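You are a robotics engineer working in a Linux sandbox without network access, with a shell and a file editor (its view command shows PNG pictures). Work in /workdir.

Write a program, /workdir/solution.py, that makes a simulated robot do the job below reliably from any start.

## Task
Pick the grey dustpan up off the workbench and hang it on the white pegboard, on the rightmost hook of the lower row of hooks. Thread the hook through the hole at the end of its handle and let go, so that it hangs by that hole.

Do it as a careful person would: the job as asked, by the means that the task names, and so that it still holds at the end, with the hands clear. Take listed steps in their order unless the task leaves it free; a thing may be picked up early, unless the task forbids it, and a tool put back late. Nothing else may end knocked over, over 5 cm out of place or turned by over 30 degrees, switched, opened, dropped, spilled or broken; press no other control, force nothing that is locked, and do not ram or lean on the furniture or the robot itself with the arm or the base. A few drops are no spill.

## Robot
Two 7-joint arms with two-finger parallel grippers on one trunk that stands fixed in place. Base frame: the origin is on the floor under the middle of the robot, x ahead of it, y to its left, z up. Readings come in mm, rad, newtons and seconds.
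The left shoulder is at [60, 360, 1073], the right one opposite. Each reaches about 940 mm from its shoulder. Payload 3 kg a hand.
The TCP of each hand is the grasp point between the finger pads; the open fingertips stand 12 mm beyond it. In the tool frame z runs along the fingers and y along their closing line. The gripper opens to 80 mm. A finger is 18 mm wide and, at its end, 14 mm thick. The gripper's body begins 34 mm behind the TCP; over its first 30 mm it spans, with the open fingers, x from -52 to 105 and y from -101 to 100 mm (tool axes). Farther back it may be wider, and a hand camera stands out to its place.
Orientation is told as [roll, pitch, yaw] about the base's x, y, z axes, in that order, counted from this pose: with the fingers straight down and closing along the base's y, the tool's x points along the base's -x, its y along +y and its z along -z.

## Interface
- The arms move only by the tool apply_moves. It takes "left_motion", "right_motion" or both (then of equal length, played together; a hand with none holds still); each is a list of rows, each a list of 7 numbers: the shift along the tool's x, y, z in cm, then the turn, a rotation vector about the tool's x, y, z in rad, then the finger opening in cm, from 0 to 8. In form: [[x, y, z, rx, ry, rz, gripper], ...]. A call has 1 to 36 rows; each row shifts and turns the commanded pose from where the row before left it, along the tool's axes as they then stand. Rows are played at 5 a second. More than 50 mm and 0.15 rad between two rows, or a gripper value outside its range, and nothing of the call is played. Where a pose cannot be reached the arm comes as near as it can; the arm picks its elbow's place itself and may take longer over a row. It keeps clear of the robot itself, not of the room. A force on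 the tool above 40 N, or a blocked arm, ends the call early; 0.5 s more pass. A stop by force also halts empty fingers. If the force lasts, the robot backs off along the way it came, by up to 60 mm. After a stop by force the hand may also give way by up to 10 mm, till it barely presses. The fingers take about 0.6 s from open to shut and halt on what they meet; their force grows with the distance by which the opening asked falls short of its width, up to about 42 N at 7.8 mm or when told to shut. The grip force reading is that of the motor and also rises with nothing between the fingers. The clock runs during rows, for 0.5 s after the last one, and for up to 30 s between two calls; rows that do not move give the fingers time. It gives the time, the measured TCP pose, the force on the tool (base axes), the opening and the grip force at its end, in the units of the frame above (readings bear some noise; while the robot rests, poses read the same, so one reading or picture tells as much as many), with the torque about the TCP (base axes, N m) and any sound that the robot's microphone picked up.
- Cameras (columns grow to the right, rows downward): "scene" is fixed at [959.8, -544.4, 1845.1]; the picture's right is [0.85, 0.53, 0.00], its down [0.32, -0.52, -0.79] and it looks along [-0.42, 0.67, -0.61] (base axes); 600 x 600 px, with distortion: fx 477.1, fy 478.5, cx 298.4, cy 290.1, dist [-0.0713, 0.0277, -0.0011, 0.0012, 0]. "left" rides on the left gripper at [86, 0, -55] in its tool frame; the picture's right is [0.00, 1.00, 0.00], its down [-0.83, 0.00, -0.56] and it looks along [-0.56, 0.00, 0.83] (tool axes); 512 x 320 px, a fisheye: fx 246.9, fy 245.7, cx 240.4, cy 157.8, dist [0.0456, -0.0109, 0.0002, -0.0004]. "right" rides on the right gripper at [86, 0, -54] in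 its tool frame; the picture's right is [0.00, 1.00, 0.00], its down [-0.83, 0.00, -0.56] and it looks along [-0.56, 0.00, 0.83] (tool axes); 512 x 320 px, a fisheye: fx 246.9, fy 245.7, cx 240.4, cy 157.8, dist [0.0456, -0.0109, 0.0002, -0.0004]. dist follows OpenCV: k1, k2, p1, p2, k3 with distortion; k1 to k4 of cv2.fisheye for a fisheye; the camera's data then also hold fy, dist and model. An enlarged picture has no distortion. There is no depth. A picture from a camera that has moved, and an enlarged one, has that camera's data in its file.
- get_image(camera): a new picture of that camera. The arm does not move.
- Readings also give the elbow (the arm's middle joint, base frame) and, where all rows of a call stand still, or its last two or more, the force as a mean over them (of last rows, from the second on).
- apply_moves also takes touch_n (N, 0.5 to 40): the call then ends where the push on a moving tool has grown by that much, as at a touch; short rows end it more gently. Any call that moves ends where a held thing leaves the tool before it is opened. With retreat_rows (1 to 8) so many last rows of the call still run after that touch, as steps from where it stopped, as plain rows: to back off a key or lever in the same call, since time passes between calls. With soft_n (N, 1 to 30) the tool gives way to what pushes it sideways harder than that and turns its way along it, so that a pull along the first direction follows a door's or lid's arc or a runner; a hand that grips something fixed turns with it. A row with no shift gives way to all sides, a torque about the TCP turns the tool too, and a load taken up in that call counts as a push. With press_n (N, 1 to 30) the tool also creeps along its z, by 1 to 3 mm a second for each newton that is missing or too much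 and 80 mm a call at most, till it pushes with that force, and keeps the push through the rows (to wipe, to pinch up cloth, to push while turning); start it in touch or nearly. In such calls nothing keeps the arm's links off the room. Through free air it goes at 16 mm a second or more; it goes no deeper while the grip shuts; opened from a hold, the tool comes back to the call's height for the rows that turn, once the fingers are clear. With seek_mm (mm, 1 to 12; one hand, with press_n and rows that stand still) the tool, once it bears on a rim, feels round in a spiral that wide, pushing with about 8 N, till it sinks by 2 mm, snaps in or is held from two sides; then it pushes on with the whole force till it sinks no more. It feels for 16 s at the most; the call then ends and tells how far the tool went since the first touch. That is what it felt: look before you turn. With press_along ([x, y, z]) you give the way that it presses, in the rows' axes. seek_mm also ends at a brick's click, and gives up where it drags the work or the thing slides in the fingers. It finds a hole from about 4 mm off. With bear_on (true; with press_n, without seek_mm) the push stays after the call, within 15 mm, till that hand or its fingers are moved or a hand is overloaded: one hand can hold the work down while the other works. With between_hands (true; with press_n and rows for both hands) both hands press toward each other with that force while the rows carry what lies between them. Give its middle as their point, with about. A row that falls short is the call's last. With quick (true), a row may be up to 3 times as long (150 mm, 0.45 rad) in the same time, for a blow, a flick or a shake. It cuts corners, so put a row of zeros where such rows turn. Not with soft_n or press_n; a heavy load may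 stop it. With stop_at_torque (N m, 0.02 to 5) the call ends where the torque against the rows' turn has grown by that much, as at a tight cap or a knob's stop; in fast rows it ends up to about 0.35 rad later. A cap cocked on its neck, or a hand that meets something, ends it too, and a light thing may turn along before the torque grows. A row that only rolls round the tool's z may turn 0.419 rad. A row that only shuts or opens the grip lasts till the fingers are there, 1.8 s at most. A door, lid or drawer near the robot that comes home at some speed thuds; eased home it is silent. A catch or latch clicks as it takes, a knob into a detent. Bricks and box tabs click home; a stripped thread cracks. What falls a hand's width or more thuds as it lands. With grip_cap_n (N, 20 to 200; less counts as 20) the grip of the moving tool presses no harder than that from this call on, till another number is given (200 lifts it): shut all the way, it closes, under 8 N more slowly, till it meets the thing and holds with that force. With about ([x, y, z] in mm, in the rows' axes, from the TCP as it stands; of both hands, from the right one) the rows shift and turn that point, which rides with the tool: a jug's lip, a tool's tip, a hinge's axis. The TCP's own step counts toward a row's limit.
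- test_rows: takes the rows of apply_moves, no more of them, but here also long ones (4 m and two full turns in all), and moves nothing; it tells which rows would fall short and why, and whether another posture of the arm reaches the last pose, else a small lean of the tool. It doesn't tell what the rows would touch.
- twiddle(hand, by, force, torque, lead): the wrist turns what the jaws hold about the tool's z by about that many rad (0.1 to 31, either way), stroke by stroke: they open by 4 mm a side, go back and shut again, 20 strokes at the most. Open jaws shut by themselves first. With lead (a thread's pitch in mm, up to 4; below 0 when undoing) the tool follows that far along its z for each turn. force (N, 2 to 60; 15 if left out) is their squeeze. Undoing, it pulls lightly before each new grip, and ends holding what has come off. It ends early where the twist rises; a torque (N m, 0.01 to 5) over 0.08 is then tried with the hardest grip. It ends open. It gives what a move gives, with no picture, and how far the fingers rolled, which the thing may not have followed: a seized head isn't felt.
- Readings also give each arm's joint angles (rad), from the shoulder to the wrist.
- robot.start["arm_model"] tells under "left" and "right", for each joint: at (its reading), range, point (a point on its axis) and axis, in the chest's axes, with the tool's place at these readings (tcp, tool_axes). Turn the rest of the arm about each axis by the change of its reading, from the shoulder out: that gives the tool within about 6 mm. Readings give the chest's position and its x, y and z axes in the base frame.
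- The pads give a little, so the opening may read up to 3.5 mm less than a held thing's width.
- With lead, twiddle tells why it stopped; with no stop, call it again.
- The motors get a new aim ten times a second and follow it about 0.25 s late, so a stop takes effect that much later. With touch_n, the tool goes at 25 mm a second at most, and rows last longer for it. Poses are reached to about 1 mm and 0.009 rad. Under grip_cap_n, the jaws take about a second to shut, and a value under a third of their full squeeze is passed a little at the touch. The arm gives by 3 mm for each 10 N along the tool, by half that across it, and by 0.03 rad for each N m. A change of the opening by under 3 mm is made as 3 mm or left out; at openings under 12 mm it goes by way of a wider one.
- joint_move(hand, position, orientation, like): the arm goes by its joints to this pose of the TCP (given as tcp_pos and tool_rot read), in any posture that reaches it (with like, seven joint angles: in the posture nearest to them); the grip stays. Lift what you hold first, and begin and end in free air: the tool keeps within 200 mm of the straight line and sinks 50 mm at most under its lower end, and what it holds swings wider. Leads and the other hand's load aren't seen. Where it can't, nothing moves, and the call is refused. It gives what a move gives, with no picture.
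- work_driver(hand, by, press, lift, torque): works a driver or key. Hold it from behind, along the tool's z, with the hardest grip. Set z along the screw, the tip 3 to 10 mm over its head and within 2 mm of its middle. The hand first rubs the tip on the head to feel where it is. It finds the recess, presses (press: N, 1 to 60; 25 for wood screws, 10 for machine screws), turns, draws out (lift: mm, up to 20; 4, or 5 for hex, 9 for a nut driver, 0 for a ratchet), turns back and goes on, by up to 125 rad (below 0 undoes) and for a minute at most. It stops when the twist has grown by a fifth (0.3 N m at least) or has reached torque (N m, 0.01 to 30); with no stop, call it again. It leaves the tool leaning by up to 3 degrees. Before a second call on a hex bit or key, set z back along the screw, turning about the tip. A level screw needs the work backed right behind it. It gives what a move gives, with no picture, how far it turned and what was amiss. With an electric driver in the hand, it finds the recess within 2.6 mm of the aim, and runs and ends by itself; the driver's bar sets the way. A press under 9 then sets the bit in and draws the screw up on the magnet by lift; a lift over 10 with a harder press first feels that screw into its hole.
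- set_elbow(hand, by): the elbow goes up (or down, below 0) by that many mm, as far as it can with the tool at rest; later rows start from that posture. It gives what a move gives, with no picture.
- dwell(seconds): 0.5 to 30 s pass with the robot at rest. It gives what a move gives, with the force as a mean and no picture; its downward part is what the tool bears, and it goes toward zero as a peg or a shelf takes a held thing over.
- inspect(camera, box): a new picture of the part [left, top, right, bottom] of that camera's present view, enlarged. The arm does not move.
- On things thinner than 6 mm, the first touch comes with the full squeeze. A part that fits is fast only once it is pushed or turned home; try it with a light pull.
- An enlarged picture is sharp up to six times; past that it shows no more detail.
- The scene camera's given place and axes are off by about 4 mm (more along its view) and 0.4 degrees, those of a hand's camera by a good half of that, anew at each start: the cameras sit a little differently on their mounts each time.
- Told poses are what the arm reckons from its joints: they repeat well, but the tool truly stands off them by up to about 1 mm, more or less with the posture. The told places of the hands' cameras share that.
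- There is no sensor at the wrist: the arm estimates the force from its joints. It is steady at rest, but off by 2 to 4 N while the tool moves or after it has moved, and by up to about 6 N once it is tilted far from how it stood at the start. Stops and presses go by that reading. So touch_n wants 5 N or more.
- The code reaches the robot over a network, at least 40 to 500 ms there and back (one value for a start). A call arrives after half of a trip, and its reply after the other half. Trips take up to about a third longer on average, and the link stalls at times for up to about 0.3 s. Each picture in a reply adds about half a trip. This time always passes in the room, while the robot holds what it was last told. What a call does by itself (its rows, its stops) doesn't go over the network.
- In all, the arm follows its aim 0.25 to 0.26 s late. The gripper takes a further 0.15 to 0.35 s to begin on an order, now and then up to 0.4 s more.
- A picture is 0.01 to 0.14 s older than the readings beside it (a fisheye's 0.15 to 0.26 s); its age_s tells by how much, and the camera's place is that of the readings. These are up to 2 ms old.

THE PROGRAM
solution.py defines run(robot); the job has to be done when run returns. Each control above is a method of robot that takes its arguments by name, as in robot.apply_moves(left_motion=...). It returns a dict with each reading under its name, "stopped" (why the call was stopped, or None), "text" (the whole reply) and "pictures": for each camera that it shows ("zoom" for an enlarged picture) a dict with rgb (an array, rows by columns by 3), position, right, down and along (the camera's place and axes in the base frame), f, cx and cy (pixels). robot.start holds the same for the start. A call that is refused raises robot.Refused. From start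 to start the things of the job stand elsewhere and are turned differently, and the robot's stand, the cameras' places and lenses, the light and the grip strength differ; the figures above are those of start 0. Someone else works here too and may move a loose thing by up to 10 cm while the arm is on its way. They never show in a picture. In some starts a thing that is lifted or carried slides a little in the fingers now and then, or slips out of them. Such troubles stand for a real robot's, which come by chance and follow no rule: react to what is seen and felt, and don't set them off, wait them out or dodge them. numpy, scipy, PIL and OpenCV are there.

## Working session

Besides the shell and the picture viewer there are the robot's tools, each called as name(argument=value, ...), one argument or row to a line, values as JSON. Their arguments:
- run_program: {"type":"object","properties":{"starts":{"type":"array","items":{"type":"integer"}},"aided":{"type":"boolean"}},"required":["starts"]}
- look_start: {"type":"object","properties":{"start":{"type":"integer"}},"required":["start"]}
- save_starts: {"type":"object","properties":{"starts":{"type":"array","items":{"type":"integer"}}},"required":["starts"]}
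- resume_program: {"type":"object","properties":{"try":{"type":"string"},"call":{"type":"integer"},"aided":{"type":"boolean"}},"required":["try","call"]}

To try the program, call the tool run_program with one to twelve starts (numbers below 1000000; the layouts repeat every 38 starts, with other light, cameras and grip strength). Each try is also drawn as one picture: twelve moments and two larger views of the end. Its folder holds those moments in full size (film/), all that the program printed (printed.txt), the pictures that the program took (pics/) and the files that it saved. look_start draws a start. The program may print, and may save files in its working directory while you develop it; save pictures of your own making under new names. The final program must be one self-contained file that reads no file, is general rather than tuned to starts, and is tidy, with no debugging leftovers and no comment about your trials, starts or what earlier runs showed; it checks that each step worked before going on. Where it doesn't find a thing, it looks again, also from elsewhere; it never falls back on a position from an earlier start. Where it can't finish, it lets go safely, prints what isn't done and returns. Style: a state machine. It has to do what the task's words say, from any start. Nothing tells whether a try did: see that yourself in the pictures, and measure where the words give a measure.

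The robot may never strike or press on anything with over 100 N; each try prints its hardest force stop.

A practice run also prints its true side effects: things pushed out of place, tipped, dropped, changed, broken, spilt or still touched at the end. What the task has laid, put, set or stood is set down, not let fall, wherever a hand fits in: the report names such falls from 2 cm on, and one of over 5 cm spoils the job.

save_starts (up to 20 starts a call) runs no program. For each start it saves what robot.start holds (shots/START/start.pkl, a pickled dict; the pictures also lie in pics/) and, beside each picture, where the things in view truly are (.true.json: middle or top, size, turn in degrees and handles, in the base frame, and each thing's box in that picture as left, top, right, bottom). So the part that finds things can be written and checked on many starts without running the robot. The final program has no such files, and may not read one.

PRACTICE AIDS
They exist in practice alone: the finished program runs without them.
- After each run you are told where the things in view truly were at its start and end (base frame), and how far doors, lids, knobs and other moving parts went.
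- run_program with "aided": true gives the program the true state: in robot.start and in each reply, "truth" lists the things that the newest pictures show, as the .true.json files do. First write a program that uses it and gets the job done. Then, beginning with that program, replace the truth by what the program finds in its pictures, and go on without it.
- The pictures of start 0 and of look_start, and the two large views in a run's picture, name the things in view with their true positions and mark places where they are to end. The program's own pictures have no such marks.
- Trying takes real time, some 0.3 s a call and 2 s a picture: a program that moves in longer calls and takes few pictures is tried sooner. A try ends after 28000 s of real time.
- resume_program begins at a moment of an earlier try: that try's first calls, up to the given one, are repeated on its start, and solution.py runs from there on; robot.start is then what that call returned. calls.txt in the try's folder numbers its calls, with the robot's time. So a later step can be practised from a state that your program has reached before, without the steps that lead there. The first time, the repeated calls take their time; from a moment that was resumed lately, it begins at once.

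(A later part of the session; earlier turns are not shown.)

```bash
cd /workdir && cat src/80_job*
```

```text
# ------------------------------------------------------------------ the job

MOST_VISITS = 12
CLEAR_OF_PAN = BENCH_TOP + 110
PARKING = {"left": pose(FINGERS_DOWN, (330, 400, 1450)), "right": pose(FINGERS_DOWN, (330, -440, 1450))}

# Where to look for the board (hand, heading in degrees), for its hooks (camera's place in the board
# frame), at the hook (bearing and elevation in degrees) and for the dustpan (x, y on the bench).
GLANCES = [("left", 15), ("left", 55), ("left", -25), ("right", 0), ("right", -45), ("left", 90)]
STATIONS = [(-205, -383, 182), (-290, -350, 215), (-150, -330, 230), (-230, -440, 150)]
BEARINGS = [(-40, 20), (-10, 55), (35, 25), (20, 45), (-30, 40), (25, 5), (-25, 5)]
LOOKOUTS = [(480, 0), (400, -330), (480, 300), (680, -250), (720, 100)]
FARTHEST_LOOKOUT = 780.0

HOOK_MIDDLE = np.array([-11.0, 30, 3])
ROUND_THE_HOOK = lattice([-45, 25], [-25, HOOK_OUT], [-20, 32])
ROUND_THE_HOLE = lattice([20, -40], [-30, 30], [0])
ROUND_THE_HANDLE = lattice([25, -130], [-20, 20], [0])


class Job:
    """The state machine. Each state does one step, checks it and returns the next state."""

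    def __init__(self, robot):
        self.rig = Rig(robot)
        self.room = Room(self.rig)
        self.visits = Counter()
        self.hanger = self.pick = self.held = self.swing = None
        self.trail = []
        self.misses = 0
        self.trouble = ""

    def run(self):
        state = self.survey
        while state:
            self.visits[state] += 1
            if self.visits[state] > MOST_VISITS:
                state = self.give_up
            print("==", state.__name__, self.rig.reading["time_s"])  # DEV
            try:
                state = state()
            except Setback as setback:
                self.trouble = str(setback)
                print(f"{state.__name__}: {setback}")
                state = self.after_setback(state, setback)

    def after_setback(self, state, setback):
        """The state to go on with when this one has not worked."""
        if isinstance(setback, Dropped):
            return self.let_go if self.trail else self.recover
        if self.rig.holder:
            return self.back_out if self.trail else self.put_back
        if state in (self.grasp, self.slide, self.put_back):
            return self.recover
        if state in (self.plan, self.reach):
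            return self.seek_pan
        return self.choose_hook if state == self.measure_hook else state

    def nth(self, state, choices):
        """Another of the choices for each visit to a state."""
        return choices[(self.visits[state] - 1) % len(choices)]

    # -------------------------------------------------------------- shared steps

    def travel(self, hand, target, goals=None):
        """Takes the empty hand through free air to the target, in one of the goal postures if any are given."""
        rig = self.rig
        space = self.room.space(hand, rig.width(hand))
        choices = space.best_postures(target, rig.joints(hand)) if goals is None else goals
        for _ in range(3):
            if rig.swing(hand, self.route(space, hand, choices), target):
                return
            if goals is None and gap(rig.tool(hand), target)[0] < 5:
                return
        raise Setback(f"the {hand} arm was stopped on its way")

    def route(self, space, hand, goals):
        for goal in (*goals[:3], *goals[:1]):
            path = space.route(self.rig.joints(hand), goal)
            if path is not None:
                return path
        raise Setback(f"the {hand} arm found no free way")

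    def transport(self, target, goals):
        """Carries the dustpan through free air, leg by leg. False if it shifted in the fingers on the way."""
        rig, hand, held = self.rig, self.hanger, self.held
        space = self.room.space(hand, rig.width(hand), held)
        postures = space.along(self.route(space, hand, goals)[None], 6)[0, 1:]
        print("transport", space.clearance(postures).round(), space.tipping(postures).round())  # DEV
        poses = np.array([*space.arm.tools(postures[:-1]), target])
        for leg in np.array_split(np.arange(len(poses)), 4):
            if not rig.convey(hand, postures[leg], poses[leg]):
                return False
            self.sight_held()
            distance, angle = gap(held, self.held)
            if distance > 8 or angle > 5 * DEG:
                return False
        return True

    def park(self, hand):
        if gap(self.rig.aim[hand], PARKING[hand])[0] > 20:
            self.travel(hand, PARKING[hand])

    def study_bench(self, views):
        """Finds the drill that the arms must keep clear of, and the dustpan. False if that is not in view."""
        room = self.room
        if room.drill is None:
            room.drill = find_drill(views)
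        pan = find_pan(views)
        if pan is not None:
            room.pan = pan
            room.bench_views.extend(views)
        return pan is not None

    def study_board(self, views):
        """Finds the board with its lower right corner, and gives its size."""
        found = find_board(views)
        if found is None:
            raise Setback("the pegboard is not in view")
        board, *size = found
        past_edges = apply(board, [(70, 0, 150), (-100, 0, -50)])
        if not np.any([view.shows(past_edges) for view in views], 0).all():
            raise Setback("the pegboard's lower right corner is not in view")
        self.room.board = board
        return size

    def sight_lying(self, hand):
        """Looks at the handle from close by, and gives how far the dustpan is from where it was."""
        room = self.room
        pan = sight_pan(room.pan, self.rig.close_up(hand, apply(room.pan, ROUND_THE_HANDLE)))
        if pan is None:
            raise Setback("the dustpan is no longer where it was")
        self.rig.rebase(hand)
        moved, room.pan = gap(room.pan, pan), pan
        print("moved", moved)  # DEV
        return moved

    def sight_held(self):
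        """Looks how the dustpan sits in the fingers, and gives the enlarged picture."""
        rig, hand = self.rig, self.hanger
        for _ in range(3):
            views = rig.close_up(hand, apply(rig.tool(hand) @ self.held, ROUND_THE_HOLE))
            held = fit_held_pan(self.held, rig.tool(hand), views)
            if held is not None:
                moved, self.held = gap(self.held, held)[0], held
                print("  grip", inverse(held)[:3, 3], "lean", lean_of(inverse(held)) / DEG, "hole", apply(inverse(self.room.hook) @ rig.tool(hand), held[:3, 3]), "F", rig.force(hand) @ self.room.hook[:3, :3], "lag", (apply(rig.tool(hand), held[:3, 3]) - apply(rig.aim[hand], held[:3, 3])) @ self.room.hook[:3, :3])  # DEV
                if moved < 8:
                    return views[-1]
        raise Setback("the handle's hole is not in view")

    def at_hook(self):
        """The held dustpan in the hook frame."""
        return inverse(self.room.hook) @ self.rig.tool(self.hanger) @ self.held

    def hangable(self):
        """Whether the dustpan can be hung as it sits in the fingers."""
        return len(self.room.hanging_postures(self.hanger, inverse(self.held))[0]) > 0

    def ease(self, pans, step, yields=0):
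        """Takes the held dustpan gently through these poses in the hook frame, noting the way back. So many
        times it yields to a push, takes the hook to lie that much aside and goes on."""
        rig, room, hand = self.rig, self.room, self.hanger
        targets, free = room.hook @ np.reshape(pans, (-1, 4, 4)) @ inverse(self.held), rig.force(hand)
        if rig.glide(hand, targets, step, step / 75, touch_n=15):
            self.trail.extend(targets)
            return
        passed, push = nearest(targets, rig.tool(hand)), rig.force(hand) - free
        self.trail.extend(targets[:passed])
        print("push", push @ room.hook[:3, :3], passed, self.at_hook()[:3, 3])  # DEV
        if not yields or np.linalg.norm(push) < 8:
            raise Setback("the dustpan met something at the hook")
        aside = pose(pos=GIVE * push)
        room.hook = aside @ room.hook
        rig.glide(hand, aside @ rig.aim[hand])
        self.sight_held()
        rig.rebase(hand)
        self.ease(pans[passed:], step, yields - 1)

    def release(self, hand):
        """Opens the fingers round the handle of the lying dustpan and raises them, giving way to what they rub on."""
        rig = self.rig
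        rig.open_to(hand, width_in(self.pick.grip) + PLAY)
        top = above(rig.aim[hand])[-1]
        for _ in range(5):
            if rig.glide(hand, top, 20, touch_n=15) or rig.tool(hand)[2, 3] > CLEAR_OF_PAN:
                return
            aside = pose(pos=3 * unit(rig.force(hand) * (1, 1, 0)))
            print("aside", rig.force(hand))  # DEV
            rig.glide(hand, aside @ rig.aim[hand])
            top = aside @ top
        raise Setback("the hand met something as it rose from the handle")

    # -------------------------------------------------------------- states: finding the hook

    def survey(self):
        """Looks for the things on the bench in the first pictures."""
        pictures = self.rig.robot.start["pictures"]
        self.study_bench([self.rig.view(camera, pictures[camera]) for camera in ("scene", *HANDS)])
        return self.seek_board

    def seek_board(self):
        """Turns a hand's camera up and finds the pegboard."""
        rig = self.rig
        hand, heading = self.nth(self.seek_board, GLANCES)
        raised = turn(Z, heading * DEG) @ turn(Y, -45 * DEG) @ pose(FINGERS_DOWN)
        rig.glide(hand, pose(raised[:3, :3], rig.aim[hand][:3, 3]), 30, 0.12)
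        views = rig.panorama(hand)
        if self.room.drill is None:
            self.room.drill = find_drill(views)
        self.study_board(views)
        return self.get_ready

    def get_ready(self):
        """Chooses the hand nearer to the board, clears the other and feels how hard the fingers grip."""
        rig, corner = self.rig, self.room.board[:3, 3]
        self.hanger = min(HANDS, key=lambda hand: np.linalg.norm(rig.arms[hand].shoulder - corner))
        self.park(other(self.hanger))
        self.room.lever = LEVER_PER_NEWTON * FULL_PER_EMPTY_GRIP * rig.squeeze(self.hanger)
        print("lever", self.room.lever, self.hanger)  # DEV
        rig.open_to(self.hanger, 80)
        return self.choose_hook

    def choose_hook(self):
        """Looks at the whole board from the front and picks the rightmost hook of the lower row."""
        room, views = self.room, []
        eye = apply(room.board, self.nth(self.choose_hook, STATIONS))
        for elevation in (-5 * DEG, 28 * DEG):
            ahead = room.board[:3, :3] @ (0, np.cos(elevation), np.sin(elevation))
            self.travel(self.hanger, looking_at(eye + ahead, eye, -Z))
            views += self.rig.panorama(self.hanger)
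        size = self.study_board(views)
        prongs = find_prongs(room.board, size, views)
        print("prongs", size, prongs.round().tolist())  # DEV
        bend = last_of_lowest_row(prongs)
        if bend is None:
            raise Setback("no row of hooks is in view")
        room.hook = room.board @ shift(*bend)
        return self.measure_hook

    def measure_hook(self):
        """Fixes the hook's place from three close views."""
        rig, room, hand = self.rig, self.room, self.hanger
        space, views = room.space(hand, rig.width(hand)), []
        rig.mount_error[hand] = np.eye(4)
        for bearing, elevation in BEARINGS:
            facing = room.hook @ shift(*HOOK_MIDDLE) @ turn(Z, bearing * DEG) @ turn(X, -elevation * DEG)
            targets = [looking_at(facing[:3, 3], apply(facing, -distance * Y), Z) for distance in (175, 195, 215)]
            target = next((target for target in targets if len(space.best_postures(target, rig.joints(hand)))), None)
            if target is not None:
                print("bearing", bearing, elevation, gap(target @ HAND_EYE, facing)[0])  # DEV
                self.travel(hand, target)
                views.append(rig.close_up(hand, apply(room.hook, ROUND_THE_HOOK))[-1])
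            if len(views) == 3:
                break
        found = fit_hook(room.hook, views) if len(views) > 1 else None
        if found is None:
            raise Setback("the hook does not show clearly from close by")
        room.hook, rig.mount_error[hand] = found
        room.board = room.hook @ shift(*apply(inverse(room.hook), room.board[:3, 3]) * (1, 0, 1) + HOOK_OUT * Y)
        print("hook at", room.hook[:3, 3], rotvec(room.hook[:3, :3]) / DEG)  # DEV
        return self.seek_pan if room.pan is None else self.plan

    # -------------------------------------------------------------- states: taking the dustpan

    def seek_pan(self):
        """Looks for the dustpan anew, and from another lookout each time that it does not show."""
        rig, room = self.rig, self.room
        spots = LOOKOUTS if room.pan is None else [apply(room.pan, -PAN_MIDDLE)[:2], *LOOKOUTS]
        self.misses += 1
        if self.misses > 1:
            spot = np.array([*spots[(self.misses - 2) % len(spots)], BENCH_TOP])
            hand = self.hanger
            if np.linalg.norm(spot - rig.arms[hand].shoulder) > FARTHEST_LOOKOUT:
                hand = other(hand)
            self.park(other(hand))
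            self.travel(hand, *room.lookout(hand, spot))
        rig.rest(0.5)
        if not self.study_bench([rig.picture(camera) for camera in ("scene", *HANDS)]):
            raise Setback("the dustpan is not in view on the bench")
        self.misses = 0
        return self.plan

    def plan(self):
        """Chooses how to take the dustpan, or how to slide it first."""
        picks = [self.room.plan_pick(self.hanger)]
        if not picks[0] or picks[0].margin < ENOUGH and self.visits[self.slide] < 2:
            picks.append(self.room.plan_slide(self.hanger))
        picks = [pick for pick in picks if pick and pick.margin > 0]
        if not picks:
            self.room.blocked.clear()
            raise Setback("the handle is out of reach")
        self.pick = max(picks, key=lambda pick: pick.margin)
        return self.reach

    def reach(self):
        """Brings the hand over the handle and makes sure that the dustpan is still there."""
        hand = self.pick.hand
        self.park(other(hand))
        self.rig.open_to(hand, 80)
        self.travel(hand, above(self.room.pan @ self.pick.grip)[-1], self.pick.postures)
        distance, angle = self.sight_lying(hand)
        return self.plan if distance > np.clip(self.pick.margin, 4, 15) or angle > 5 * DEG else self.grasp

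    def grasp(self):
        """Feels down to the handle and shuts the fingers on it."""
        rig, room, hand, grip = self.rig, self.room, self.pick.hand, self.pick.grip
        rig.open_to(hand, width_in(grip) + PLAY)
        if rig.glide(hand, above(room.pan @ grip, [32]), 15, touch_n=12):
            self.sight_lying(hand)
            rig.glide(hand, above(room.pan @ grip, [28, 0]), 8, touch_n=12)
        if gap(rig.tool(hand), room.pan @ grip)[0] > SHALLOWEST:
            room.blocked.append((room.pan @ grip)[:3, 3])
            raise Setback("the hand met something on its way to the handle")
        rig.squeeze(hand)
        if abs(rig.width(hand) - width_in(grip)) > 5:
            raise Setback("the fingers did not close on the handle")
        rig.holder, self.held = hand, inverse(rig.aim[hand]) @ room.pan
        return self.lift if self.pick.lifts else self.slide

    def slide(self):
        """Slides the dustpan on the bench to where the hanging hand can take it. It backs off from what it meets."""
        rig, room, hand = self.rig, self.room, self.pick.hand
        way = [rig.aim[hand], *room.pan @ self.pick.way @ inverse(self.held)]
        if not rig.glide(hand, way[1:], 10, 0.05, touch_n=12):
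            rig.glide(hand, way[max(nearest(way, rig.tool(hand)) - 1, 0)], 10, 0.05)
        room.pan = rig.tool(hand) @ self.held
        self.release(hand)
        return self.seek_pan

    def lift(self):
        """Raises the dustpan and looks how it sits in the fingers."""
        if not self.rig.glide(self.hanger, self.room.pan @ self.pick.way @ inverse(self.held), 15, 0.05):
            raise Setback("the dustpan met something as it rose")
        self.sight_held()
        return self.carry

    def carry(self):
        """Takes the dustpan to just before the hook."""
        room, hand, grip = self.room, self.hanger, inverse(self.held)
        goals, margins = room.hanging_postures(hand, grip)
        if not len(goals):
            raise Setback("the dustpan cannot be hung as it sits in the fingers")
        worth = (margins - 2 * np.linalg.norm(goals - self.rig.joints(hand), axis=1)
                 - 2 * self.rig.arms[hand].awkwardness(goals))
        print("hang margins", margins.max(), margins[worth.argmax()], goals[worth.argmax()])  # DEV
        best = goals[np.argsort(-worth)]
        return self.align if self.transport(room.hook @ arrival(grip, room.lever) @ grip, best) else self.carry

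    # -------------------------------------------------------------- states: hanging it

    def align(self):
        """Lines the hole up with the hook's tip, looking at the tip through the hole."""
        rig, room, hand = self.rig, self.room, self.hanger
        self.swing = entry_swing(inverse(self.held), room.lever)
        print("swing", self.swing / DEG)  # DEV
        rig.rebase(hand)
        self.trail = [rig.aim[hand]]
        for height, reach in ((21, 5), (14, 2.5), (14, 2.5)):
            self.ease(in_line_with_tip(height, self.swing, self.held), 10)
            zoom = self.sight_held()
            rig.rebase(hand)
            hook = sight_hook(room.hook, zoom, rig.tool(hand) @ self.held, reach)
            if hook is not None:
                print("  hook moved", apply(inverse(room.hook), hook[:3, 3]))  # DEV
                moved, room.hook = gap(room.hook, hook)[0], hook
                if height < 20 and moved < 1:
                    break
        if not self.hangable():
            raise Setback("the dustpan has tipped too far in the fingers")
        return self.insert

    def insert(self):
        """Lowers the hole over the tip."""
        way = [over_tip(height, self.swing) for height in (12, 6, 0, -5)]
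        self.ease(way, 3)
        self.sight_held()
        if gap(self.at_hook(), way[-1])[0] > 3.5:
            raise Setback("the hook's tip did not enter the hole")
        return self.thread

    def thread(self):
        """Swings the dustpan down round the bend, until the hole is on the level part of the wire."""
        self.ease(threading(self.swing)[1:], 3, yields=2)
        self.sight_held()
        if not on_wire(self.at_hook()[:3, 3], 4):
            raise Setback("the hole did not get round the hook's bend")
        return self.let_go

    def let_go(self):
        """Opens the fingers and draws the hand away."""
        rig, hand = self.rig, self.hanger
        self.trail = []
        for opening in (28, 50):
            rig.open_to(hand, opening)
        back = rig.aim[hand] @ shift(0, 0, -50)
        rig.glide(hand, back, 10, touch_n=15)
        rig.glide(hand, pose(pos=-100 * self.room.hook[:3, 1]) @ rig.aim[hand], 20)
        rig.rest(2)
        return self.check

    def check(self):
        """Looks whether the dustpan hangs by its hole, from other sides too if need be."""
        rig, room, hand = self.rig, self.room, self.hanger
        for bearing in (None, -20, 25):
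            if bearing is not None:
                eye = apply(room.hook @ turn(Z, bearing * DEG), (0, -330, 30))
                self.travel(hand, looking_at(apply(room.hook, -60 * Z), eye, Z))
            pan = fit_hanging_pan(room.hook, rig.close_up(hand, apply(room.hook, lattice([-60, 60], [0], [30, -130]))))
            if pan is not None:
                room.pan = pan
                return self.finish
        print("check: the dustpan does not hang on the hook")
        return self.seek_pan

    def finish(self):
        """Takes the hand well clear."""
        try:
            self.park(self.hanger)
        except Setback as setback:
            print(f"finish: {setback}")
        print("Done: the dustpan hangs by its hole on the rightmost hook of the lower row.")

    # -------------------------------------------------------------- states: after a setback

    def recover(self):
        """Opens the empty hand and raises it."""
        self.release(self.pick.hand)
        self.rig.open_to(self.pick.hand, 80)
        self.rig.rest(1)
        return self.seek_pan

    def back_out(self):
        """Goes back off the hook the way it came. Every third time it lays the dustpan down to grip it anew."""
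        self.rig.glide(self.hanger, self.trail[::-1], 4, 0.05)
        self.trail = []
        self.sight_held()
        return self.align if self.hangable() and self.visits[self.back_out] % 3 else self.put_back

    def put_back(self):
        """Lays the dustpan down where it was taken from."""
        rig, hand = self.rig, self.hanger
        try:
            self.sight_held()
        except Dropped:
            raise
        except Setback:
            self.held = inverse(TIPPED_GRIP)
        way, goals = self.room.lowering(self.pick, inverse(self.held))
        first = nearest(way, rig.tool(hand))
        if gap(way[first], rig.tool(hand))[0] < 80:
            way = way[first:]
        elif not self.transport(way[0], goals):
            return self.put_back
        if not rig.glide(hand, way, 10, 0.05, touch_n=25) and gap(rig.tool(hand), way[-1])[0] > 12:
            raise Setback("the dustpan met something on its way down")
        self.release(hand)
        return self.seek_pan

    def give_up(self):
        """Sets down what is held, and says what is not done."""
        for _ in range(4):
            try:
                if self.trail:
                    self.back_out()
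                if self.rig.holder:
                    self.put_back()
            except Setback as setback:
                print(f"give_up: {setback}")
        print(f"Not done: the dustpan is not hung on its hook, as {self.trouble or 'the steps did not hold'}.")


def run(robot):
    np.set_printoptions(precision=2, suppress=True, linewidth=170)  # DEV
    Job(robot).run()
```

```bash
cd /workdir && cat src/10_geometry.py src/20_shapes.py src/30_arm.py
```

```text
"""Hangs the grey dustpan by the hole in its handle on the rightmost hook of the pegboard's lower row.

The job is a state machine (class Job):

    survey -> seek_board -> get_ready -> choose_hook -> measure_hook
           -> plan -> reach -> grasp -> lift -> carry
           -> align -> insert -> thread -> let_go -> check -> finish

A dustpan that lies badly for the hanging hand is first slid to a better place (slide). After a setback the
robot looks again (seek_pan), lets go and draws back (recover), backs off the hook (back_out) or lays the
dustpan down (put_back). If a state keeps failing, it lays the dustpan down and says so (give_up).

Things are found by fitting their outlines to the pictures. Only their shapes are built in, not their places.
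Lengths are in mm and angles in rad. A pose is a 4 x 4 matrix.
"""

import copy
from collections import Counter, namedtuple
from functools import cached_property

import cv2
import numpy as np
from scipy import ndimage, optimize, spatial
from scipy.sparse.csgraph import dijkstra
from scipy.spatial.transform import Rotation

X, Y, Z = np.eye(3)
DEG = np.pi / 180
HANDS = ("left", "right")


# ------------------------------------------------------------------ geometry

def unit(v):
    v = np.asarray(v, float)
    return v / np.maximum(np.linalg.norm(v, axis=-1, keepdims=True), 1e-12)


def pose(rot=None, pos=None):
    m = np.eye(4)
    if rot is not None:
        m[:3, :3] = rot
    if pos is not None:
        m[:3, 3] = pos
    return m


def shift(x, y, z):
    return pose(pos=(x, y, z))


def turn(axis, angle):
    return pose(Rotation.from_rotvec(np.asarray(axis, float) * angle).as_matrix())


def inverse(m):
    return pose(m[:3, :3].T, -m[:3, :3].T @ m[:3, 3])


def apply(m, points):
    return np.asarray(points, float) @ m[:3, :3].T + m[:3, 3]


def rotvec(rot):
    return Rotation.from_matrix(rot).as_rotvec()


def orthonormal(rot):
    u, _, vt = np.linalg.svd(rot)
    return u @ vt


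def gap(a, b):
    """The distance and the angle between two poses."""
    return np.linalg.norm(a[:3, 3] - b[:3, 3]), np.linalg.norm(rotvec(a[:3, :3].T @ b[:3, :3]))


def nearest(poses, to):
    """The index of the pose that lies nearest to another."""
    return np.argmin([gap(one, to)[0] for one in poses])


def between(a, b, step, angle):
    """Poses along the straight way from a (left out) to b, at most so far apart."""
    dist, ang = gap(a, b)
    count = max(1, int(np.ceil(max(dist / step, ang / angle) - 1e-6)))
    part = np.arange(1, count + 1)[:, None] / count
    out = np.tile(np.eye(4), (count, 1, 1))
    out[:, :3, :3] = a[:3, :3] @ Rotation.from_rotvec(part * rotvec(a[:3, :3].T @ b[:3, :3])).as_matrix()
    out[:, :3, 3] = a[:3, 3] + part * (b[:3, 3] - a[:3, 3])
    return out


def lattice(xs, ys, zs):
    """Every point with one of these x, y and z."""
    return np.stack(np.meshgrid(xs, ys, zs, indexing="ij"), -1).reshape(-1, 3).astype(float)


def balls(points, radius):
    """Rows of centre and radius."""
    points = np.asarray(points, float).reshape(-1, 3)
    return np.c_[points, np.full(len(points), float(radius))]


def box_distance(points, boxes):
    """Signed distance from points to the nearest of the boxes (x0, x1, y0, y1, z0, z1)."""
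    least = np.full(points.shape[:-1], np.inf, np.float32)
    points = points.astype(np.float32)
    for box in boxes:
        d = [np.maximum(box[2 * i] - points[..., i], points[..., i] - box[2 * i + 1]) for i in range(3)]
        outside = np.sqrt(sum(np.maximum(e, 0) ** 2 for e in d))
        least = np.minimum(least, outside + np.minimum(np.maximum(np.maximum(d[0], d[1]), d[2]), 0))
    return least


# ------------------------------------------------------------------ shapes of the things

BENCH_TOP = 880.0

# Dustpan frame: origin in the middle of the hole, x toward the handle's end, z along the hole,
# on the open side.
PAN_FLOOR = -52.0
PAN_BACK, PAN_LIP, PAN_HALF, PAN_RIM = -111.7, -326.6, 121.0, -2.0
PAN_RUBBER = -282.3
PAN_MIDDLE = np.array([160.0, 0, 0])
PAN_WEIGHT = np.array([-193.0, 0, -36])
HANDLE_SLOPE = 0.093
HANDLE_WIDTH, HANDLE_HEIGHT = 22.0, 20.0
HOLE, HOLE_DEPTH = 4.1, 10.2
PAN_BALLS = np.vstack([
    balls(lattice(np.linspace(-140, -240, 4), np.linspace(-98, 98, 7), [-27]), 28),
    balls(lattice([-275, -315], np.linspace(-110, 110, 9), [-42]), 15),
    balls([(x, 0, x * HANDLE_SLOPE) for x in (3, -17, -37)], 12)])
PAN_BOXES = [(PAN_LIP, PAN_BACK, -PAN_HALF, PAN_HALF, PAN_FLOOR, PAN_RIM), (PAN_BACK, 16, -11, 11, -22, 10)]

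# Board and hook frames: x to the right, y into the wall, z up. The hook's origin is the bend of its
# right prong.
WIRE = 2.4
PRONG_GAP = 22.0
TIP_LENGTH, TIP_RISE = 20.1, 65.5 * DEG
TIP = TIP_LENGTH * np.array([0, -np.cos(TIP_RISE), np.sin(TIP_RISE)])
ROOT = np.array([0, 79.0, -5.0])
HOOK_OUT = 84.0

# Board frame: the wall, the space far to the left that is not looked at, and what stands out of the board.
WALL_BOXES = [(-3000, 3000, -3, 400, -1500, 1500), (-3000, -875, -2000, 400, -1500, 1500)]
HOOKS_BOX = (-875, 0, -HOOK_OUT - 14, 0, 60, 900)

# Hook frame: the shelf and the hooks to its left, and the hooks above it.
NEIGHBOUR_BOXES = [(-800, -104, -14, HOOK_OUT, -215, 60), (-800, 60, -14, HOOK_OUT, 180, 600)]

# Drill frame: origin on the bench under the spindle, y from the drill's front toward its column.
# Its green foot and head, its bulky grey parts, and the room that its slim parts take.
DRILL_GREEN = [(-108, 108, -110, 196, 0, 40), (-48, 48, -47, 192, 275, 410)]
DRILL_GREY = [(-100, 100, -101, 102, 40, 49), (-52, 52, -48, 276, 412, 468), (-50, 50, 188, 282, 275, 412)]
DRILL_BOXES = DRILL_GREEN + DRILL_GREY + [
    (-100, 100, 76, 102, 49, 96), (-26, 26, 120, 172, 35, 275), (-20, 20, -20, 20, 115, 275),
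    (-20, 20, 130, 180, 468, 492), (-40, -5, -64, -46, 300, 340), (48, 95, -10, 62, 315, 400),
    (65, 105, -62, 10, 375, 450), (70, 112, -122, -55, 435, 500)]

# Base frame: the robot's own stand, and the space behind and beside it that it has no view of.
STAND_BOXES = [(-200, 200, -520, 520, 0, 745), (-200, 10, -110, 110, 745, 1550)]
UNSEEN_BOXES = [(-2000, -330, -2000, 2000, 0, 3000), (-2000, 2000, -2000, -760, 0, 3000)]


def grip_on_handle(along, lean, roll=0.0):
    """The tool in the dustpan frame: across the handle, camera over the hole, leaning to the pan."""
    return shift(along, 0, along * HANDLE_SLOPE - 1) @ turn(X, roll) @ turn(Y, -lean) @ pose(np.diag([1.0, -1.0, -1.0]))


def width_in(grip):
    """How far apart the fingers stand when they hold the handle so."""
    return np.abs(grip[1:3, 1]) @ (HANDLE_WIDTH, HANDLE_HEIGHT)


def lean_of(grip):
    """How far the tool leans toward the tray in this grip."""
    return np.arctan2(grip[0, 2], -grip[2, 2])


# The dustpan pivots in the fingers where its weight acts on a longer lever than this, for each newton of grip.
LEVER_PER_NEWTON = 4.0


def least_tilt(grip, lever):
    """How far the dustpan has to hang down from level for its weight to act on no more than this lever."""
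    back, _, down = grip[:3, 3] - PAN_WEIGHT
    return max(np.arccos(min(lever / np.hypot(back, down), 1)) - np.arctan2(down, back), 0.0)


def on_lip(tilt):
    """The dustpan, from where it lies, with its handle raised round its lip."""
    lip = shift(PAN_LIP, 0, PAN_FLOOR)
    return lip @ turn(Y, -tilt) @ inverse(lip)


def raising(tilt):
    """Poses of the dustpan, from where it lies: the handle goes up, then all of it rises."""
    arc = [on_lip(angle) for angle in np.linspace(0, tilt, 2 + int(tilt / 0.15))[1:]]
    return arc + [shift(0, 0, height) @ arc[-1] for height in (30, 60)]


# The dustpan is turned aside on the hook so that its tray passes the end of the shelf.
ASIDE = 12 * DEG
SQUARE_TO_TIP = 90 * DEG - TIP_RISE
MOST_SWING = 15 * DEG

# The way of the hole round the bend: swing in degrees, y and z from the bend.
ROUND_THE_BEND = np.array([(0, -4.4, 9.0), (8, -2.7, 6.3), (14, -1.7, 4.8), (22, -0.6, 3.6), (31, 1.3, 2.2),
                           (39, 3.2, 1.2), (47, 5.5, 0.5), (53, 10.0, 0.0), (54, 14.0, -0.1)])


def on_hook(place, swing, aside=ASIDE):
    """The dustpan in the hook frame: hole at place, swung down from being square to the tip."""
    return pose(pos=place) @ turn(X, SQUARE_TO_TIP + swing) @ turn(Z, 90 * DEG + aside)


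def before_hook(swing):
    return on_hook(TIP + (0, -60, 45), swing)


def over_tip(height, swing):
    """The hole's middle so high over the tip, with the wire's line centred in the part that it meets."""
    met = np.clip(HOLE_DEPTH / 2 - height, 0, HOLE_DEPTH)
    below = (HOLE_DEPTH - met) / 2
    return on_hook(TIP + (height - below) * unit(TIP), swing) @ shift(0, 0, below)


def threading(swing):
    """Poses of the dustpan in the hook frame that take its hole from the tip round the bend."""
    return [on_hook((0, y, z), max(angle * DEG, swing)) for angle, y, z in ROUND_THE_BEND]


def on_wire(hole, within):
    """Whether a place in the hook frame lies on the level part of the right prong."""
    return 2 < hole[1] < HOOK_OUT and np.linalg.norm(np.cross(hole, unit(ROOT))) < within


# ------------------------------------------------------------------ the arms

FINGERS_DOWN = np.diag([-1.0, 1.0, -1.0])

# The elbow's angle when the arm is stretched, and how far the tool gives for each newton.
STRETCHED = 0.467
GIVE = 0.2

# Balls that cover each link, from the shoulder, with all joints at zero: (link, centre, radius).
LINK_BALLS = [
    (0, (0, 0, -180), 68), (0, (0, 0, -100), 68), (0, (0, -55, 0), 64), (1, (0, 55, 0), 64),
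    (1, (0, 20, 85), 62), (1, (0, 0, 160), 60), (2, (0, 0, 235), 60), (2, (45, 35, 285), 60),
    (2, (82, 55, 316), 58), (3, (82, -50, 316), 58), (3, (45, -30, 360), 60), (3, (0, 0, 415), 60),
    (4, (0, 0, 480), 58), (4, (0, 45, 545), 46), (4, (0, 80, 610), 40), (4, (0, 72, 700), 60),
    (5, (0, 0, 700), 54), (5, (-45, 0, 690), 54), (5, (-88, 0, 672), 54), (5, (-88, 0, 730), 52),
    (6, (-88, 0, 780), 50)]
LINK_OF_BALL = np.array([b[0] for b in LINK_BALLS])

# The gripper's body and its camera, in the tool frame.
HAND_BALLS = np.vstack([
    balls(lattice([-10, 10], np.linspace(-91, 91, 13), [-44]), 12),
    balls(lattice([0], np.linspace(-80, 80, 9), [-66, -88]), 25),
    balls(lattice([-38], [-7, 7], [-54, -70]), 16),
    balls([(0, -72, -112), (-35, 35, -122), (-50, 64, -118), (50, 0, -85)], 26),
    balls([(90, 0, -66)], 30)])


def finger_balls(opening):
    tips = lattice([-3, 3], [opening / 2 + 7], [-6, 5])
    roots = lattice([0], [opening / 2 + 15], [-24])
    one = np.vstack([balls(tips, 8), balls(roots, 14)])
    return np.vstack([one, one * (1, -1, 1, 1)])


class Arm:
    """Kinematics of one arm, for many postures at once."""

    def __init__(self, start, hand):
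        model = start["arm_model"][hand]
        chest = pose(np.array(start["chest axes"]).T, start["chest position"])
        self.limits = np.array(model["range"])
        self.points = apply(chest, model["point"])
        self.axes = unit(model["axis"]) @ chest[:3, :3].T
        self.tool = chest @ pose(orthonormal(np.array(model["tool_axes"]).T), model["tcp"])
        links = self.links(-np.array([model["at"]]))[0]
        self.points = np.array([apply(m, p) for m, p in zip(links, self.points)])
        self.axes = np.einsum("jab,jb->ja", links[:, :3, :3], self.axes)
        self.tool = links[6] @ self.tool
        self.shoulder = self.points[0]
        self.balls = np.array([(*(self.shoulder + centre), radius) for _, centre, radius in LINK_BALLS])

    def links(self, q):
        """How each link has moved from its place at zero, for each row of q."""
        cross = np.cross(np.eye(3), self.axes[:, None])
        moves = np.tile(np.eye(4), q.shape + (1, 1))
        q = q[..., None, None]
        moves[..., :3, :3] += np.sin(q) * cross + (1 - np.cos(q)) * (cross @ cross)
        moves[..., :3, 3] = self.points - np.einsum("njab,jb->nja", moves[..., :3, :3], self.points)
        for j in range(1, 7):
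            moves[:, j] = moves[:, j - 1] @ moves[:, j]
        return moves

    def tools(self, q):
        return self.links(q)[:, 6] @ self.tool

    def solve(self, q, targets, rounds=4):
        """The postures reached from q by least joint motion, and whether they meet the targets."""
        q = np.array(q, float)
        for left in range(rounds, -1, -1):
            links = self.links(q)
            tool = links[:, 6] @ self.tool
            error = np.c_[(targets[:, :3, 3] - tool[:, :3, 3]) / 300,
                          rotvec(targets[:, :3, :3] @ tool[:, :3, :3].transpose(0, 2, 1))]
            met = np.abs(error).max(1) < 3e-3
            if not left or met.all():
                return q, met
            axes = np.einsum("njab,jb->nja", links[..., :3, :3], self.axes)
            points = np.einsum("njab,jb->nja", links[..., :3, :3], self.points) + links[..., :3, 3]
            jac = np.concatenate([np.cross(axes, tool[:, None, :3, 3] - points) / 300, axes], 2)
            gram = jac.transpose(0, 2, 1) @ jac + 1e-3 * np.eye(6)
            step = (jac @ np.linalg.solve(gram, error[..., None]))[..., 0]
            step *= np.minimum(1, 0.35 / np.maximum(np.abs(step).max(1, keepdims=True), 1e-9))
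            q = np.clip(q + step, self.limits[:, 0], self.limits[:, 1])

    def slack(self, q):
        """How far the nearest joint is from its stop."""
        return np.minimum(q - self.limits[:, 0], self.limits[:, 1] - q).min(-1)

    def spare_reach(self, q):
        """How much farther the wrist could go from the shoulder."""
        return 90 * np.maximum(q[..., 3] - STRETCHED, 0) ** 2

    def awkwardness(self, q):
        """A cost for being near a stop, folded up tightly or much twisted."""
        excess = np.maximum(q[..., 1:5] - (1.8, 1.8, 2.5, 2.0), 0) + np.maximum((-0.8, -1.8, 0, -2.0) - q[..., 1:5], 0)
        return excess @ (3, 2, 3, 2) + 10 * np.maximum(0.3 - self.slack(q), 0)

    def shape(self, q, in_tool):
        """The balls of the links, then those given in the tool frame, and the tool's poses."""
        links = self.links(np.atleast_2d(q))
        tool = links[:, 6] @ self.tool
        own = links[:, LINK_OF_BALL]
        centres = np.concatenate([
            np.einsum("nkab,kb->nka", own[..., :3, :3], self.balls[:, :3]) + own[..., :3, 3],
            in_tool[:, :3] @ tool[:, :3, :3].transpose(0, 2, 1) + tool[:, None, :3, 3]], 1)
        return centres, np.r_[self.balls[:, 3], in_tool[:, 3]], tool
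```

```bash
cd /workdir && cat src/40_plan.py src/70_rig.py; cat dev/build.sh; ls dev; cat dev/t52.py dev/t45.py dev/x_once.py
```

```text
# ------------------------------------------------------------------ planning

WIDE_BERTH, LEAST_BERTH = 50.0, 18.0
ENOUGH, AMPLE = 8.0, 25.0

# The fingers feel their way down to the handle, and may stop so far short of the planned grip.
SHALLOWEST = 6.5

# All searches draw from one generator, so that a search that is repeated tries other ways.
DRAW = np.random.default_rng(0)


class Space:
    """What one arm has to keep clear of, and its ways among these things."""

    def __init__(self, arm, obstacles, other, opening, load=None, lever=np.inf):
        self.arm = arm
        self.obstacles = [(inverse(frame), boxes) for frame, boxes in obstacles]
        self.other = other
        self.load, self.lever = load, lever
        self.in_tool = np.vstack([HAND_BALLS, finger_balls(opening)])
        self.parts = len(LINK_BALLS) + np.array([0, len(HAND_BALLS), len(self.in_tool)])
        if load is not None:
            self.in_tool = np.vstack([self.in_tool, np.c_[apply(load, PAN_BALLS[:, :3]), PAN_BALLS[:, 3]]])

    def clearances(self, q):
        """The room left round the links, the hand, the fingers and the load, for each row of q."""
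        centres, radii, _ = self.arm.shape(q, self.in_tool)
        room = np.full(centres.shape[:2], 200.0)
        moving = centres[:, 4:]
        for into, boxes in self.obstacles:
            room[:, 4:] = np.minimum(room[:, 4:], box_distance(apply(into, moving), boxes) - radii[4:])

        def apart(a, b, b_radii):
            square = (a ** 2).sum(-1)[..., None] + (b ** 2).sum(-1)[..., None, :] - 2 * a @ np.swapaxes(b, -1, -2)
            return (np.sqrt(np.maximum(square, 0)) - b_radii).min(-1)

        room = np.minimum(room, apart(centres, self.other[:, :3], self.other[:, 3]) - radii - 15)
        upper, wrist = np.searchsorted(LINK_OF_BALL, (4, 5))
        room[:, wrist:] = np.minimum(room[:, wrist:], apart(
            centres[:, wrist:], centres[:, :upper], radii[:upper]) - radii[wrist:] - 15)
        return [part.min(1, initial=200.0) for part in np.split(room, self.parts, axis=1)]

    def clearance(self, q):
        return np.minimum.reduce(self.clearances(q))

    def postures(self, targets, seeds=10, near=None):
        """Postures that reach each target: the index of the target, and the posture."""
        index = np.repeat(np.arange(len(targets)), seeds)
        targets = np.asarray(targets)[index]
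        away = targets[:, :3, 3] - self.arm.shoulder
        sense = self.arm.axes[0, 2]
        swivel = DRAW.uniform(-1.3, 1.3, len(index))
        q = np.tile([0, 0.2, 0, 1.5, 0, 1.5, 0], (len(index), 1))
        q[:, 0] = sense * np.arctan2(away[:, 1], away[:, 0]) + swivel
        q[:, 2] = -swivel
        q[:, 1] += DRAW.uniform(-0.7, 0.5, len(index))
        q[:, 4] = DRAW.uniform(-1, 1, len(index))
        q[:, 6] = DRAW.uniform(*self.arm.limits[6], len(index))
        if near is not None:
            q[::seeds] = near
        q, met = self.arm.solve(q, targets, 30)
        return index[met], q[met]

    def best_postures(self, target, now):
        """The postures that reach the target with room to spare, mild and near ones first."""
        q = self.postures([target], 30, now)[1]
        if not len(q):
            return q
        room = self.clearance(q)
        cost = self.arm.awkwardness(q) + np.linalg.norm(q - now, axis=1) - np.minimum(room, WIDE_BERTH) / 25
        return q[[i for i in np.argsort(cost) if room[i] > 5]]

    def trace(self, q, ways):
        """Follows straight ways (one for all, or one for each row of q), as the arm does. Gives the last
        postures and the least margin along each way."""
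        ways = np.broadcast_to(ways, (len(q), *np.shape(ways)[-3:]))
        margin = self.margin(q)
        for targets in np.swapaxes(ways, 0, 1):
            q, met = self.arm.solve(q, targets, 6)
            margin = np.where(met, np.minimum(margin, self.margin(q)), -AMPLE)
        return q, margin

    def margin(self, q):
        """The least room left at the joints' stops, in reach and round the arm, for each row of q."""
        links, hand, fingers, load = self.clearances(q)
        return np.minimum.reduce([100 * self.arm.slack(q), self.arm.spare_reach(q) - 5, links - 10, 1.5 * hand,
                                  1.5 * (fingers + SHALLOWEST), load + 25]).clip(-AMPLE, AMPLE)

    def along(self, paths, parts):
        """Postures along paths of five knots, so many to a join. With a load they are bent so that it
        hangs as it does at the steeper end of the path for most of the way."""
        shares = np.linspace(0, 1, 4 * parts + 1)[:, None]
        q = np.maximum(1 - np.abs(4 * shares - np.arange(5)), 0) @ paths
        if self.load is None:
            return q
        tools = self.arm.tools(q.reshape(-1, 7))
        up = tools[:, 2, :3].reshape(len(paths), -1, 3)
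        first, last = up[0, [0, -1]]
        blend = np.clip(3 * shares - 2 * ((first - last) @ self.load[:3, 0] > 0), 0, 1)
        wanted = unit(first + blend * (last - first))
        angles = np.arccos(np.clip((wanted * up).sum(-1, keepdims=True), -1, 1))
        tools[:, :3, :3] @= Rotation.from_rotvec((unit(np.cross(wanted, up)) * angles).reshape(-1, 3)).as_matrix()
        return self.arm.solve(q.reshape(-1, 7), tools, 5)[0].reshape(q.shape)

    def route(self, start, goal):
        """The knots of a path from start to goal that keeps clear of everything, or None."""
        ends = self.clearance(np.array([start, goal]))
        ends = np.minimum(ends - 3, 0.6 * ends)
        span = max(np.linalg.norm(goal - start), 0.5)

        def cost(paths):
            q = self.along(paths, 6)
            steps = np.linalg.norm(np.diff(q, axis=1), axis=2)
            q = q[:, 1:].reshape(-1, 7)
            trouble = (np.maximum(WIDE_BERTH - self.clearance(q), 0) / 15) ** 2 + self.tipping(q)
            return (steps ** 2 * 24 / span + trouble.reshape(steps.shape) * (steps + 0.03)).sum(1)

        def clear(path, berth):
            q = self.along(path[None], 40)[0]
            needed = np.minimum(berth, np.minimum(ends[0] + 40 * np.abs(q - start).max(1),
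                                                  ends[1] + 40 * np.abs(q - goal).max(1)))
            return (self.clearance(q) > needed).all() and np.abs(np.diff(q, axis=0)).max() < 0.12

        best = np.linspace(start, goal, 5)
        if self.load is None and clear(best, WIDE_BERTH):
            return best[[0, -1]]
        for attempt in range(24):
            spread = np.clip(span / 4, 0.15, 0.6) * (1, 0.5, 0.25)[attempt % 3]
            noise = DRAW.normal(size=(24, 1, 7)) * [[0.7], [1], [0.7]] + 0.5 * DRAW.normal(size=(24, 3, 7))
            tried = np.tile(best, (25, 1, 1))
            tried[1:, 1:-1] = np.clip(best[1:-1] + spread * noise * DRAW.uniform(0, 1, (24, 1, 7)),
                                      self.arm.limits[:, 0] + 0.08, self.arm.limits[:, 1] - 0.08)
            best = tried[cost(tried).argmin()]
            if attempt >= (5 if self.load is None else 14) and attempt % 3 == 2 and clear(best, LEAST_BERTH):
                return best
        return None

    def tipping(self, q):
        """A cost for holding the load so that it may pivot in the fingers, or askew, or near a joint's stop."""
        if self.load is None:
            return np.zeros(len(q))
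        up = self.arm.tools(q)[:, 2, :3]
        lever = np.abs(np.cross(apply(self.load, PAN_WEIGHT), up)[:, 1])
        return (40 * np.maximum(lever / self.lever - 0.75, 0) + 20 * np.maximum(np.abs(up[:, 1]) - 0.2, 0)
                + 20 * np.maximum(0.2 - self.arm.slack(q), 0))


# ------------------------------------------------------------------ the robot

class Setback(Exception):
    """A step has not worked."""


class Dropped(Setback):
    """The dustpan has left the fingers."""


# The fingers' force on a handle, as a multiple of their force when shut on nothing.
FULL_PER_EMPTY_GRIP = 1.27


class Rig:
    """The robot's controls in terms of poses, with the latest readings."""

    def __init__(self, robot):
        self.robot = robot
        self.reading = robot.start
        self.arms = {hand: Arm(robot.start, hand) for hand in HANDS}
        self.aim = {hand: self.tool(hand) for hand in HANDS}
        self.opening = dict.fromkeys(HANDS, 80.0)
        self.mount_error = dict.fromkeys(HANDS + ("scene",), np.eye(4))
        self.holder = None

    def tool(self, hand):
        rot = Rotation.from_euler("xyz", self.reading[hand + "_tool_rot"]).as_matrix() @ FINGERS_DOWN
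        return pose(rot, self.reading[hand + "_tcp_pos"])

    def joints(self, hand):
        return np.array(self.reading[hand + "_joint angles"])

    def width(self, hand):
        return self.reading[hand + "_gripper_width"]

    def force(self, hand):
        return np.array(self.reading[hand + "_ft_force"])

    def body(self, hand, with_camera=True):
        """Balls that cover the arm and its hand as they stand."""
        in_tool = np.vstack([HAND_BALLS if with_camera else HAND_BALLS[:-1], finger_balls(self.width(hand))])
        own = self.arms[hand].shape(self.joints(hand), in_tool[:0])
        return np.vstack([np.c_[own[0][0], own[1]], np.c_[apply(self.tool(hand), in_tool[:, :3]), in_tool[:, 3]]])

    def note(self, reading):
        """Keeps the reading, and notices when the dustpan has left the fingers."""
        self.reading = reading
        if self.holder and self.width(self.holder) < 0.6 * HANDLE_WIDTH:
            print("dropped:", reading["text"][:900])  # DEV
            self.rebase(self.holder)
            self.holder = None
            raise Dropped("the dustpan slipped out of the fingers")

    def rebase(self, hand):
        """Counts further rows from where the tool is measured to be, since rows add up small errors."""
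        self.aim[hand] = self.tool(hand)

    def rest(self, seconds):
        self.note(self.robot.dwell(seconds=seconds))

    def follow(self, hand, poses, **options):
        """Plays one row for each pose. False if the arm was stopped or fell short."""
        steps = [inverse(a) @ b for a, b in zip([self.aim[hand], *poses], poses)]
        rows = [[float(v) for v in (*step[:3, 3] / 10, *rotvec(step[:3, :3]), self.opening[hand] / 10)]
                for step in steps]
        for first in range(0, len(rows), 36):
            self.note(self.robot.apply_moves(**{hand + "_motion": rows[first:first + 36]}, **options))
            self.aim[hand] = poses[min(first + 36, len(rows)) - 1]
            dist, angle = gap(self.aim[hand], self.tool(hand))
            if self.reading["stopped"] or dist > 12 or angle > 0.12:
                print("stopped:", self.reading["stopped"], dist, angle)  # DEV
                self.rebase(hand)
                return False
        return True

    def glide(self, hand, targets, step=30, angle=0.1, **options):
        """Goes straight from target to target, in rows of at most this step and angle."""
        corners = [self.aim[hand], *np.reshape(targets, (-1, 4, 4))]
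        poses = np.vstack([between(a, b, step, angle) for a, b in zip(corners, corners[1:])])
        return self.follow(hand, poses, **options)

    def open_to(self, hand, opening):
        self.opening[hand] = opening
        if self.holder == hand:
            self.holder = None
        self.follow(hand, [self.aim[hand]] * 4)

    def squeeze(self, hand):
        """Shuts the fingers and gives their force."""
        self.opening[hand] = 0.0
        self.follow(hand, [self.aim[hand]] * 7)
        print("squeeze", self.width(hand), self.reading[hand + "_gripper_force"], self.force(hand))  # DEV
        return self.reading[hand + "_gripper_force"]

    def astray(self, hand, posture):
        """How far the arm's links stand from where they would in this posture."""
        planned, reached = self.arms[hand].shape(np.array([posture, self.joints(hand)]), HAND_BALLS)[0][:, 4:]
        return np.linalg.norm(planned - reached, axis=1).max()

    def take_posture(self, hand, posture, target):
        """Goes by the joints to a target nearby. False if the arm was stopped or took another posture."""
        angles = Rotation.from_matrix(target[:3, :3] @ FINGERS_DOWN).as_euler("xyz")
        try:
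            self.note(self.robot.joint_move(hand=hand, position=target[:3, 3].tolist(),
                                            orientation=angles.tolist(), like=posture.tolist()))
            self.rebase(hand)
            arrived = not self.reading["stopped"]
        except self.robot.Refused:
            print("refused", self.joints(hand), posture)  # DEV
            arrived = self.glide(hand, target)
        if not arrived or self.astray(hand, posture) >= 45: print("swing stopped:", self.reading["stopped"], self.joints(hand), posture)  # DEV
        return arrived and self.astray(hand, posture) < 45

    def swing(self, hand, path, target):
        """Goes by the joints along a path of postures that ends at the target. False if it did not get there."""
        pieces = np.vstack([np.linspace(a, b, 2 + int(np.abs(b - a).max() / 0.55))[1:] for a, b in zip(path, path[1:])])
        poses = [*self.arms[hand].tools(pieces)[:-1], target]
        return all(self.take_posture(hand, posture, goal) for posture, goal in zip(pieces, poses))

    def convey(self, hand, postures, poses):
        """Glides through the tool poses of these postures, and brings the elbow back to them if it has drifted."""
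        if not self.glide(hand, poses, 25, 0.09):
            return False
        print("  astray", self.astray(hand, postures[-1]), self.joints(hand), postures[-1])  # DEV
        return self.astray(hand, postures[-1]) < 30 or self.take_posture(hand, postures[-1], poses[-1])

    def view(self, camera, picture):
        cover = np.vstack([self.body(hand, with_camera=hand != camera) for hand in HANDS])
        return View(picture, cover, self.mount_error[camera])

    def picture(self, camera):
        return self.view(camera, self.robot.get_image(camera=camera)["pictures"][camera])

    def enlarge(self, camera, box):
        return self.view(camera, self.robot.inspect(camera=camera, box=[int(v) for v in box])["pictures"]["zoom"])

    def close_up(self, hand, points):
        """The hand camera's whole picture at rest, and an enlarged one of the square round these points."""
        self.rest(0.5)
        whole = self.picture(hand)
        pixels = np.clip(whole.project(points), 0, whole.size)
        side = np.clip(np.ptp(pixels, axis=0).max(), 60, whole.size.min())
        corner = np.clip((pixels.min(0) + pixels.max(0) - side) / 2, 0, whole.size - side)
        return [whole, self.enlarge(hand, (*corner, *(corner + side)))]

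    def panorama(self, hand):
        """Enlarged pictures of all that the hand's camera sees clear of the fingers."""
        self.rest(0.5)
        return [self.enlarge(hand, (left, 5, left + 205, 210)) for left in (0, 145, 290)]
#!/bin/bash
# build.sh [final | extra.py ...]
cd /workdir
if [ "$1" = final ]; then cat src/*.py | grep -v '# DEV' > solution.py
else { cat src/*.py | sed -E '/# DEV/ s/\bprint\(/dev(/' | sed -E 's/^( *)print\((f?".*)\)$/\1print(\2); dev(\2)/'; cat dev/head.py; for f in "$@"; do cat $f; done; } > solution.py; fi
python3 -c "import solution" && rm -rf __pycache__
a.jpg
aided.py
aided0.py
build.sh
env.py
head.py
lib.py
m.py
sheet.py
sheet0.jpg
sheet1.jpg
sheet2.jpg
sheet3.jpg
sub.py
sum.py
t1.py
t10.py
t11.py
t12.py
t13.py
t14.py
t15.py
t16.py
t17.py
t18.py
t19.py
t2.py
t20.py
t21.py
t22.py
t23.py
t24.py
t25.py
t26.py
t27.py
t27s.py
t28.py
t29.py
t3.py
t30.py
t31.py
t32.py
t33.py
t34.py
t35.py
t36.py
t37.py
t38.py
t39.py
t4.py
t40.py
t41.py
t42.py
t43.py
t44.py
t45.py
t46.py
t47.py
t48.py
t49.py
t5.py
t50.py
t51.py
t52.py
t6.py
t7.py
t8.py
t9.py
x.py
x_dump.py
x_moved.py
x_once.py
x_watch.py
from t45 import *
def f(a):
    s,est=a; R,hand=after_hook(s,35.5); rig=R.rig; out=[]
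    if est:
        with contextlib.redirect_stdout(io.StringIO()): R.drill=find_drill(R.bench_views); R.pan=find_pan(R.bench_views)
    for k in range(3):
        with contextlib.redirect_stdout(io.StringIO()) as b: pk=R.plan_slide(hand)
        if pk is None or pk.hand!=hand: out.append('none'); continue
        sp=R.space(hand,80); r=[sp.route(rig.joints(hand),pk.postures[0]) is not None for _ in range(4)]
        out.append(f'  m{pk.margin:.0f} {pk.postures[0]} cl {np.ravel(sp.clearances(pk.postures)).round()} {r}')
    return f'{s} {est} {rig.joints(hand)}\n'+'\n'.join(out)
if __name__=='__main__':
  with Pool(2) as P:
    for l in P.imap(f,[(int(s),e) for s in sys.argv[1:] for e in(0,1)]): print(l)
from t27 import *
def park_other(R,hand):
    rig=R.rig; rig.reading=dict(rig.reading); o=other(hand)
    sp=R.space(o,80,None,("arm",)); setq(rig,o,sp.best_postures(PARKING[o],rig.joints(o))[0])
def setq(rig,h,q):
    T=rig.arms[h].tools(q[None])[0]; rig.reading[h+'_joint angles']=q; rig.reading[h+'_tcp_pos']=T[:3,3]
    rig.reading[h+'_tool_rot']=Rotation.from_matrix(T[:3,:3]@FINGERS_DOWN).as_euler('xyz'); rig.aim[h]=T
def after_hook(s,F=30):
    R,hand=mk(s,F); rig=R.rig; park_other(R,hand); sp=R.space(hand,80)
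    eye=apply(R.board,STATIONS[0])
    for e in(-5*DEG,28*DEG):
        setq(rig,hand,sp.best_postures(looking_at(eye+R.board[:3,:3]@(0,np.cos(e),np.sin(e)),eye,-Z),rig.joints(hand))[0])
    n=0
    for b,e in BEARINGS:
        facing=R.hook@shift(*HOOK_MIDDLE)@turn(Z,b*DEG)@turn(X,-e*DEG)
        for d in(175,195,215):
            q=sp.best_postures(looking_at(facing[:3,3],apply(facing,-d*Y),Z),rig.joints(hand))
            if len(q): setq(rig,hand,q[0]); n+=1; break
        if n==3: break
    return R,hand
def f(s):
    R,hand=after_hook(s); rig=R.rig
    with contextlib.redirect_stdout(io.StringIO()) as b: pk=R.plan_pick(hand)
    if pk is None: return f'{s} no pick'
    out=[]
    for seed in range(8):
        sp=R.space(hand,80); t=time.time(); p=sp.route(rig.joints(hand),pk.postures[0])
        if p is None: out.append(f'X({time.time()-t:.0f}s)'); continue
        q=np.vstack([np.linspace(a,b,30) for a,b in zip(p,p[1:])]); T=sp.arm.tools(q)
        out.append(f'{len(p)}k cl{sp.clearance(q).min():.0f} L{np.linalg.norm(np.diff(T[:,:3,3],axis=0),axis=1).sum():.0f} {time.time()-t:.0f}s')
    return f'{s} {rig.joints(hand)} {pk.postures[0]}\n    '+' | '.join(out)
if __name__=='__main__':
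  with Pool(2) as P:
    for l in P.imap(f,[int(s) for s in sys.argv[1:]]): print(l)
MOST_VISITS = 2
```

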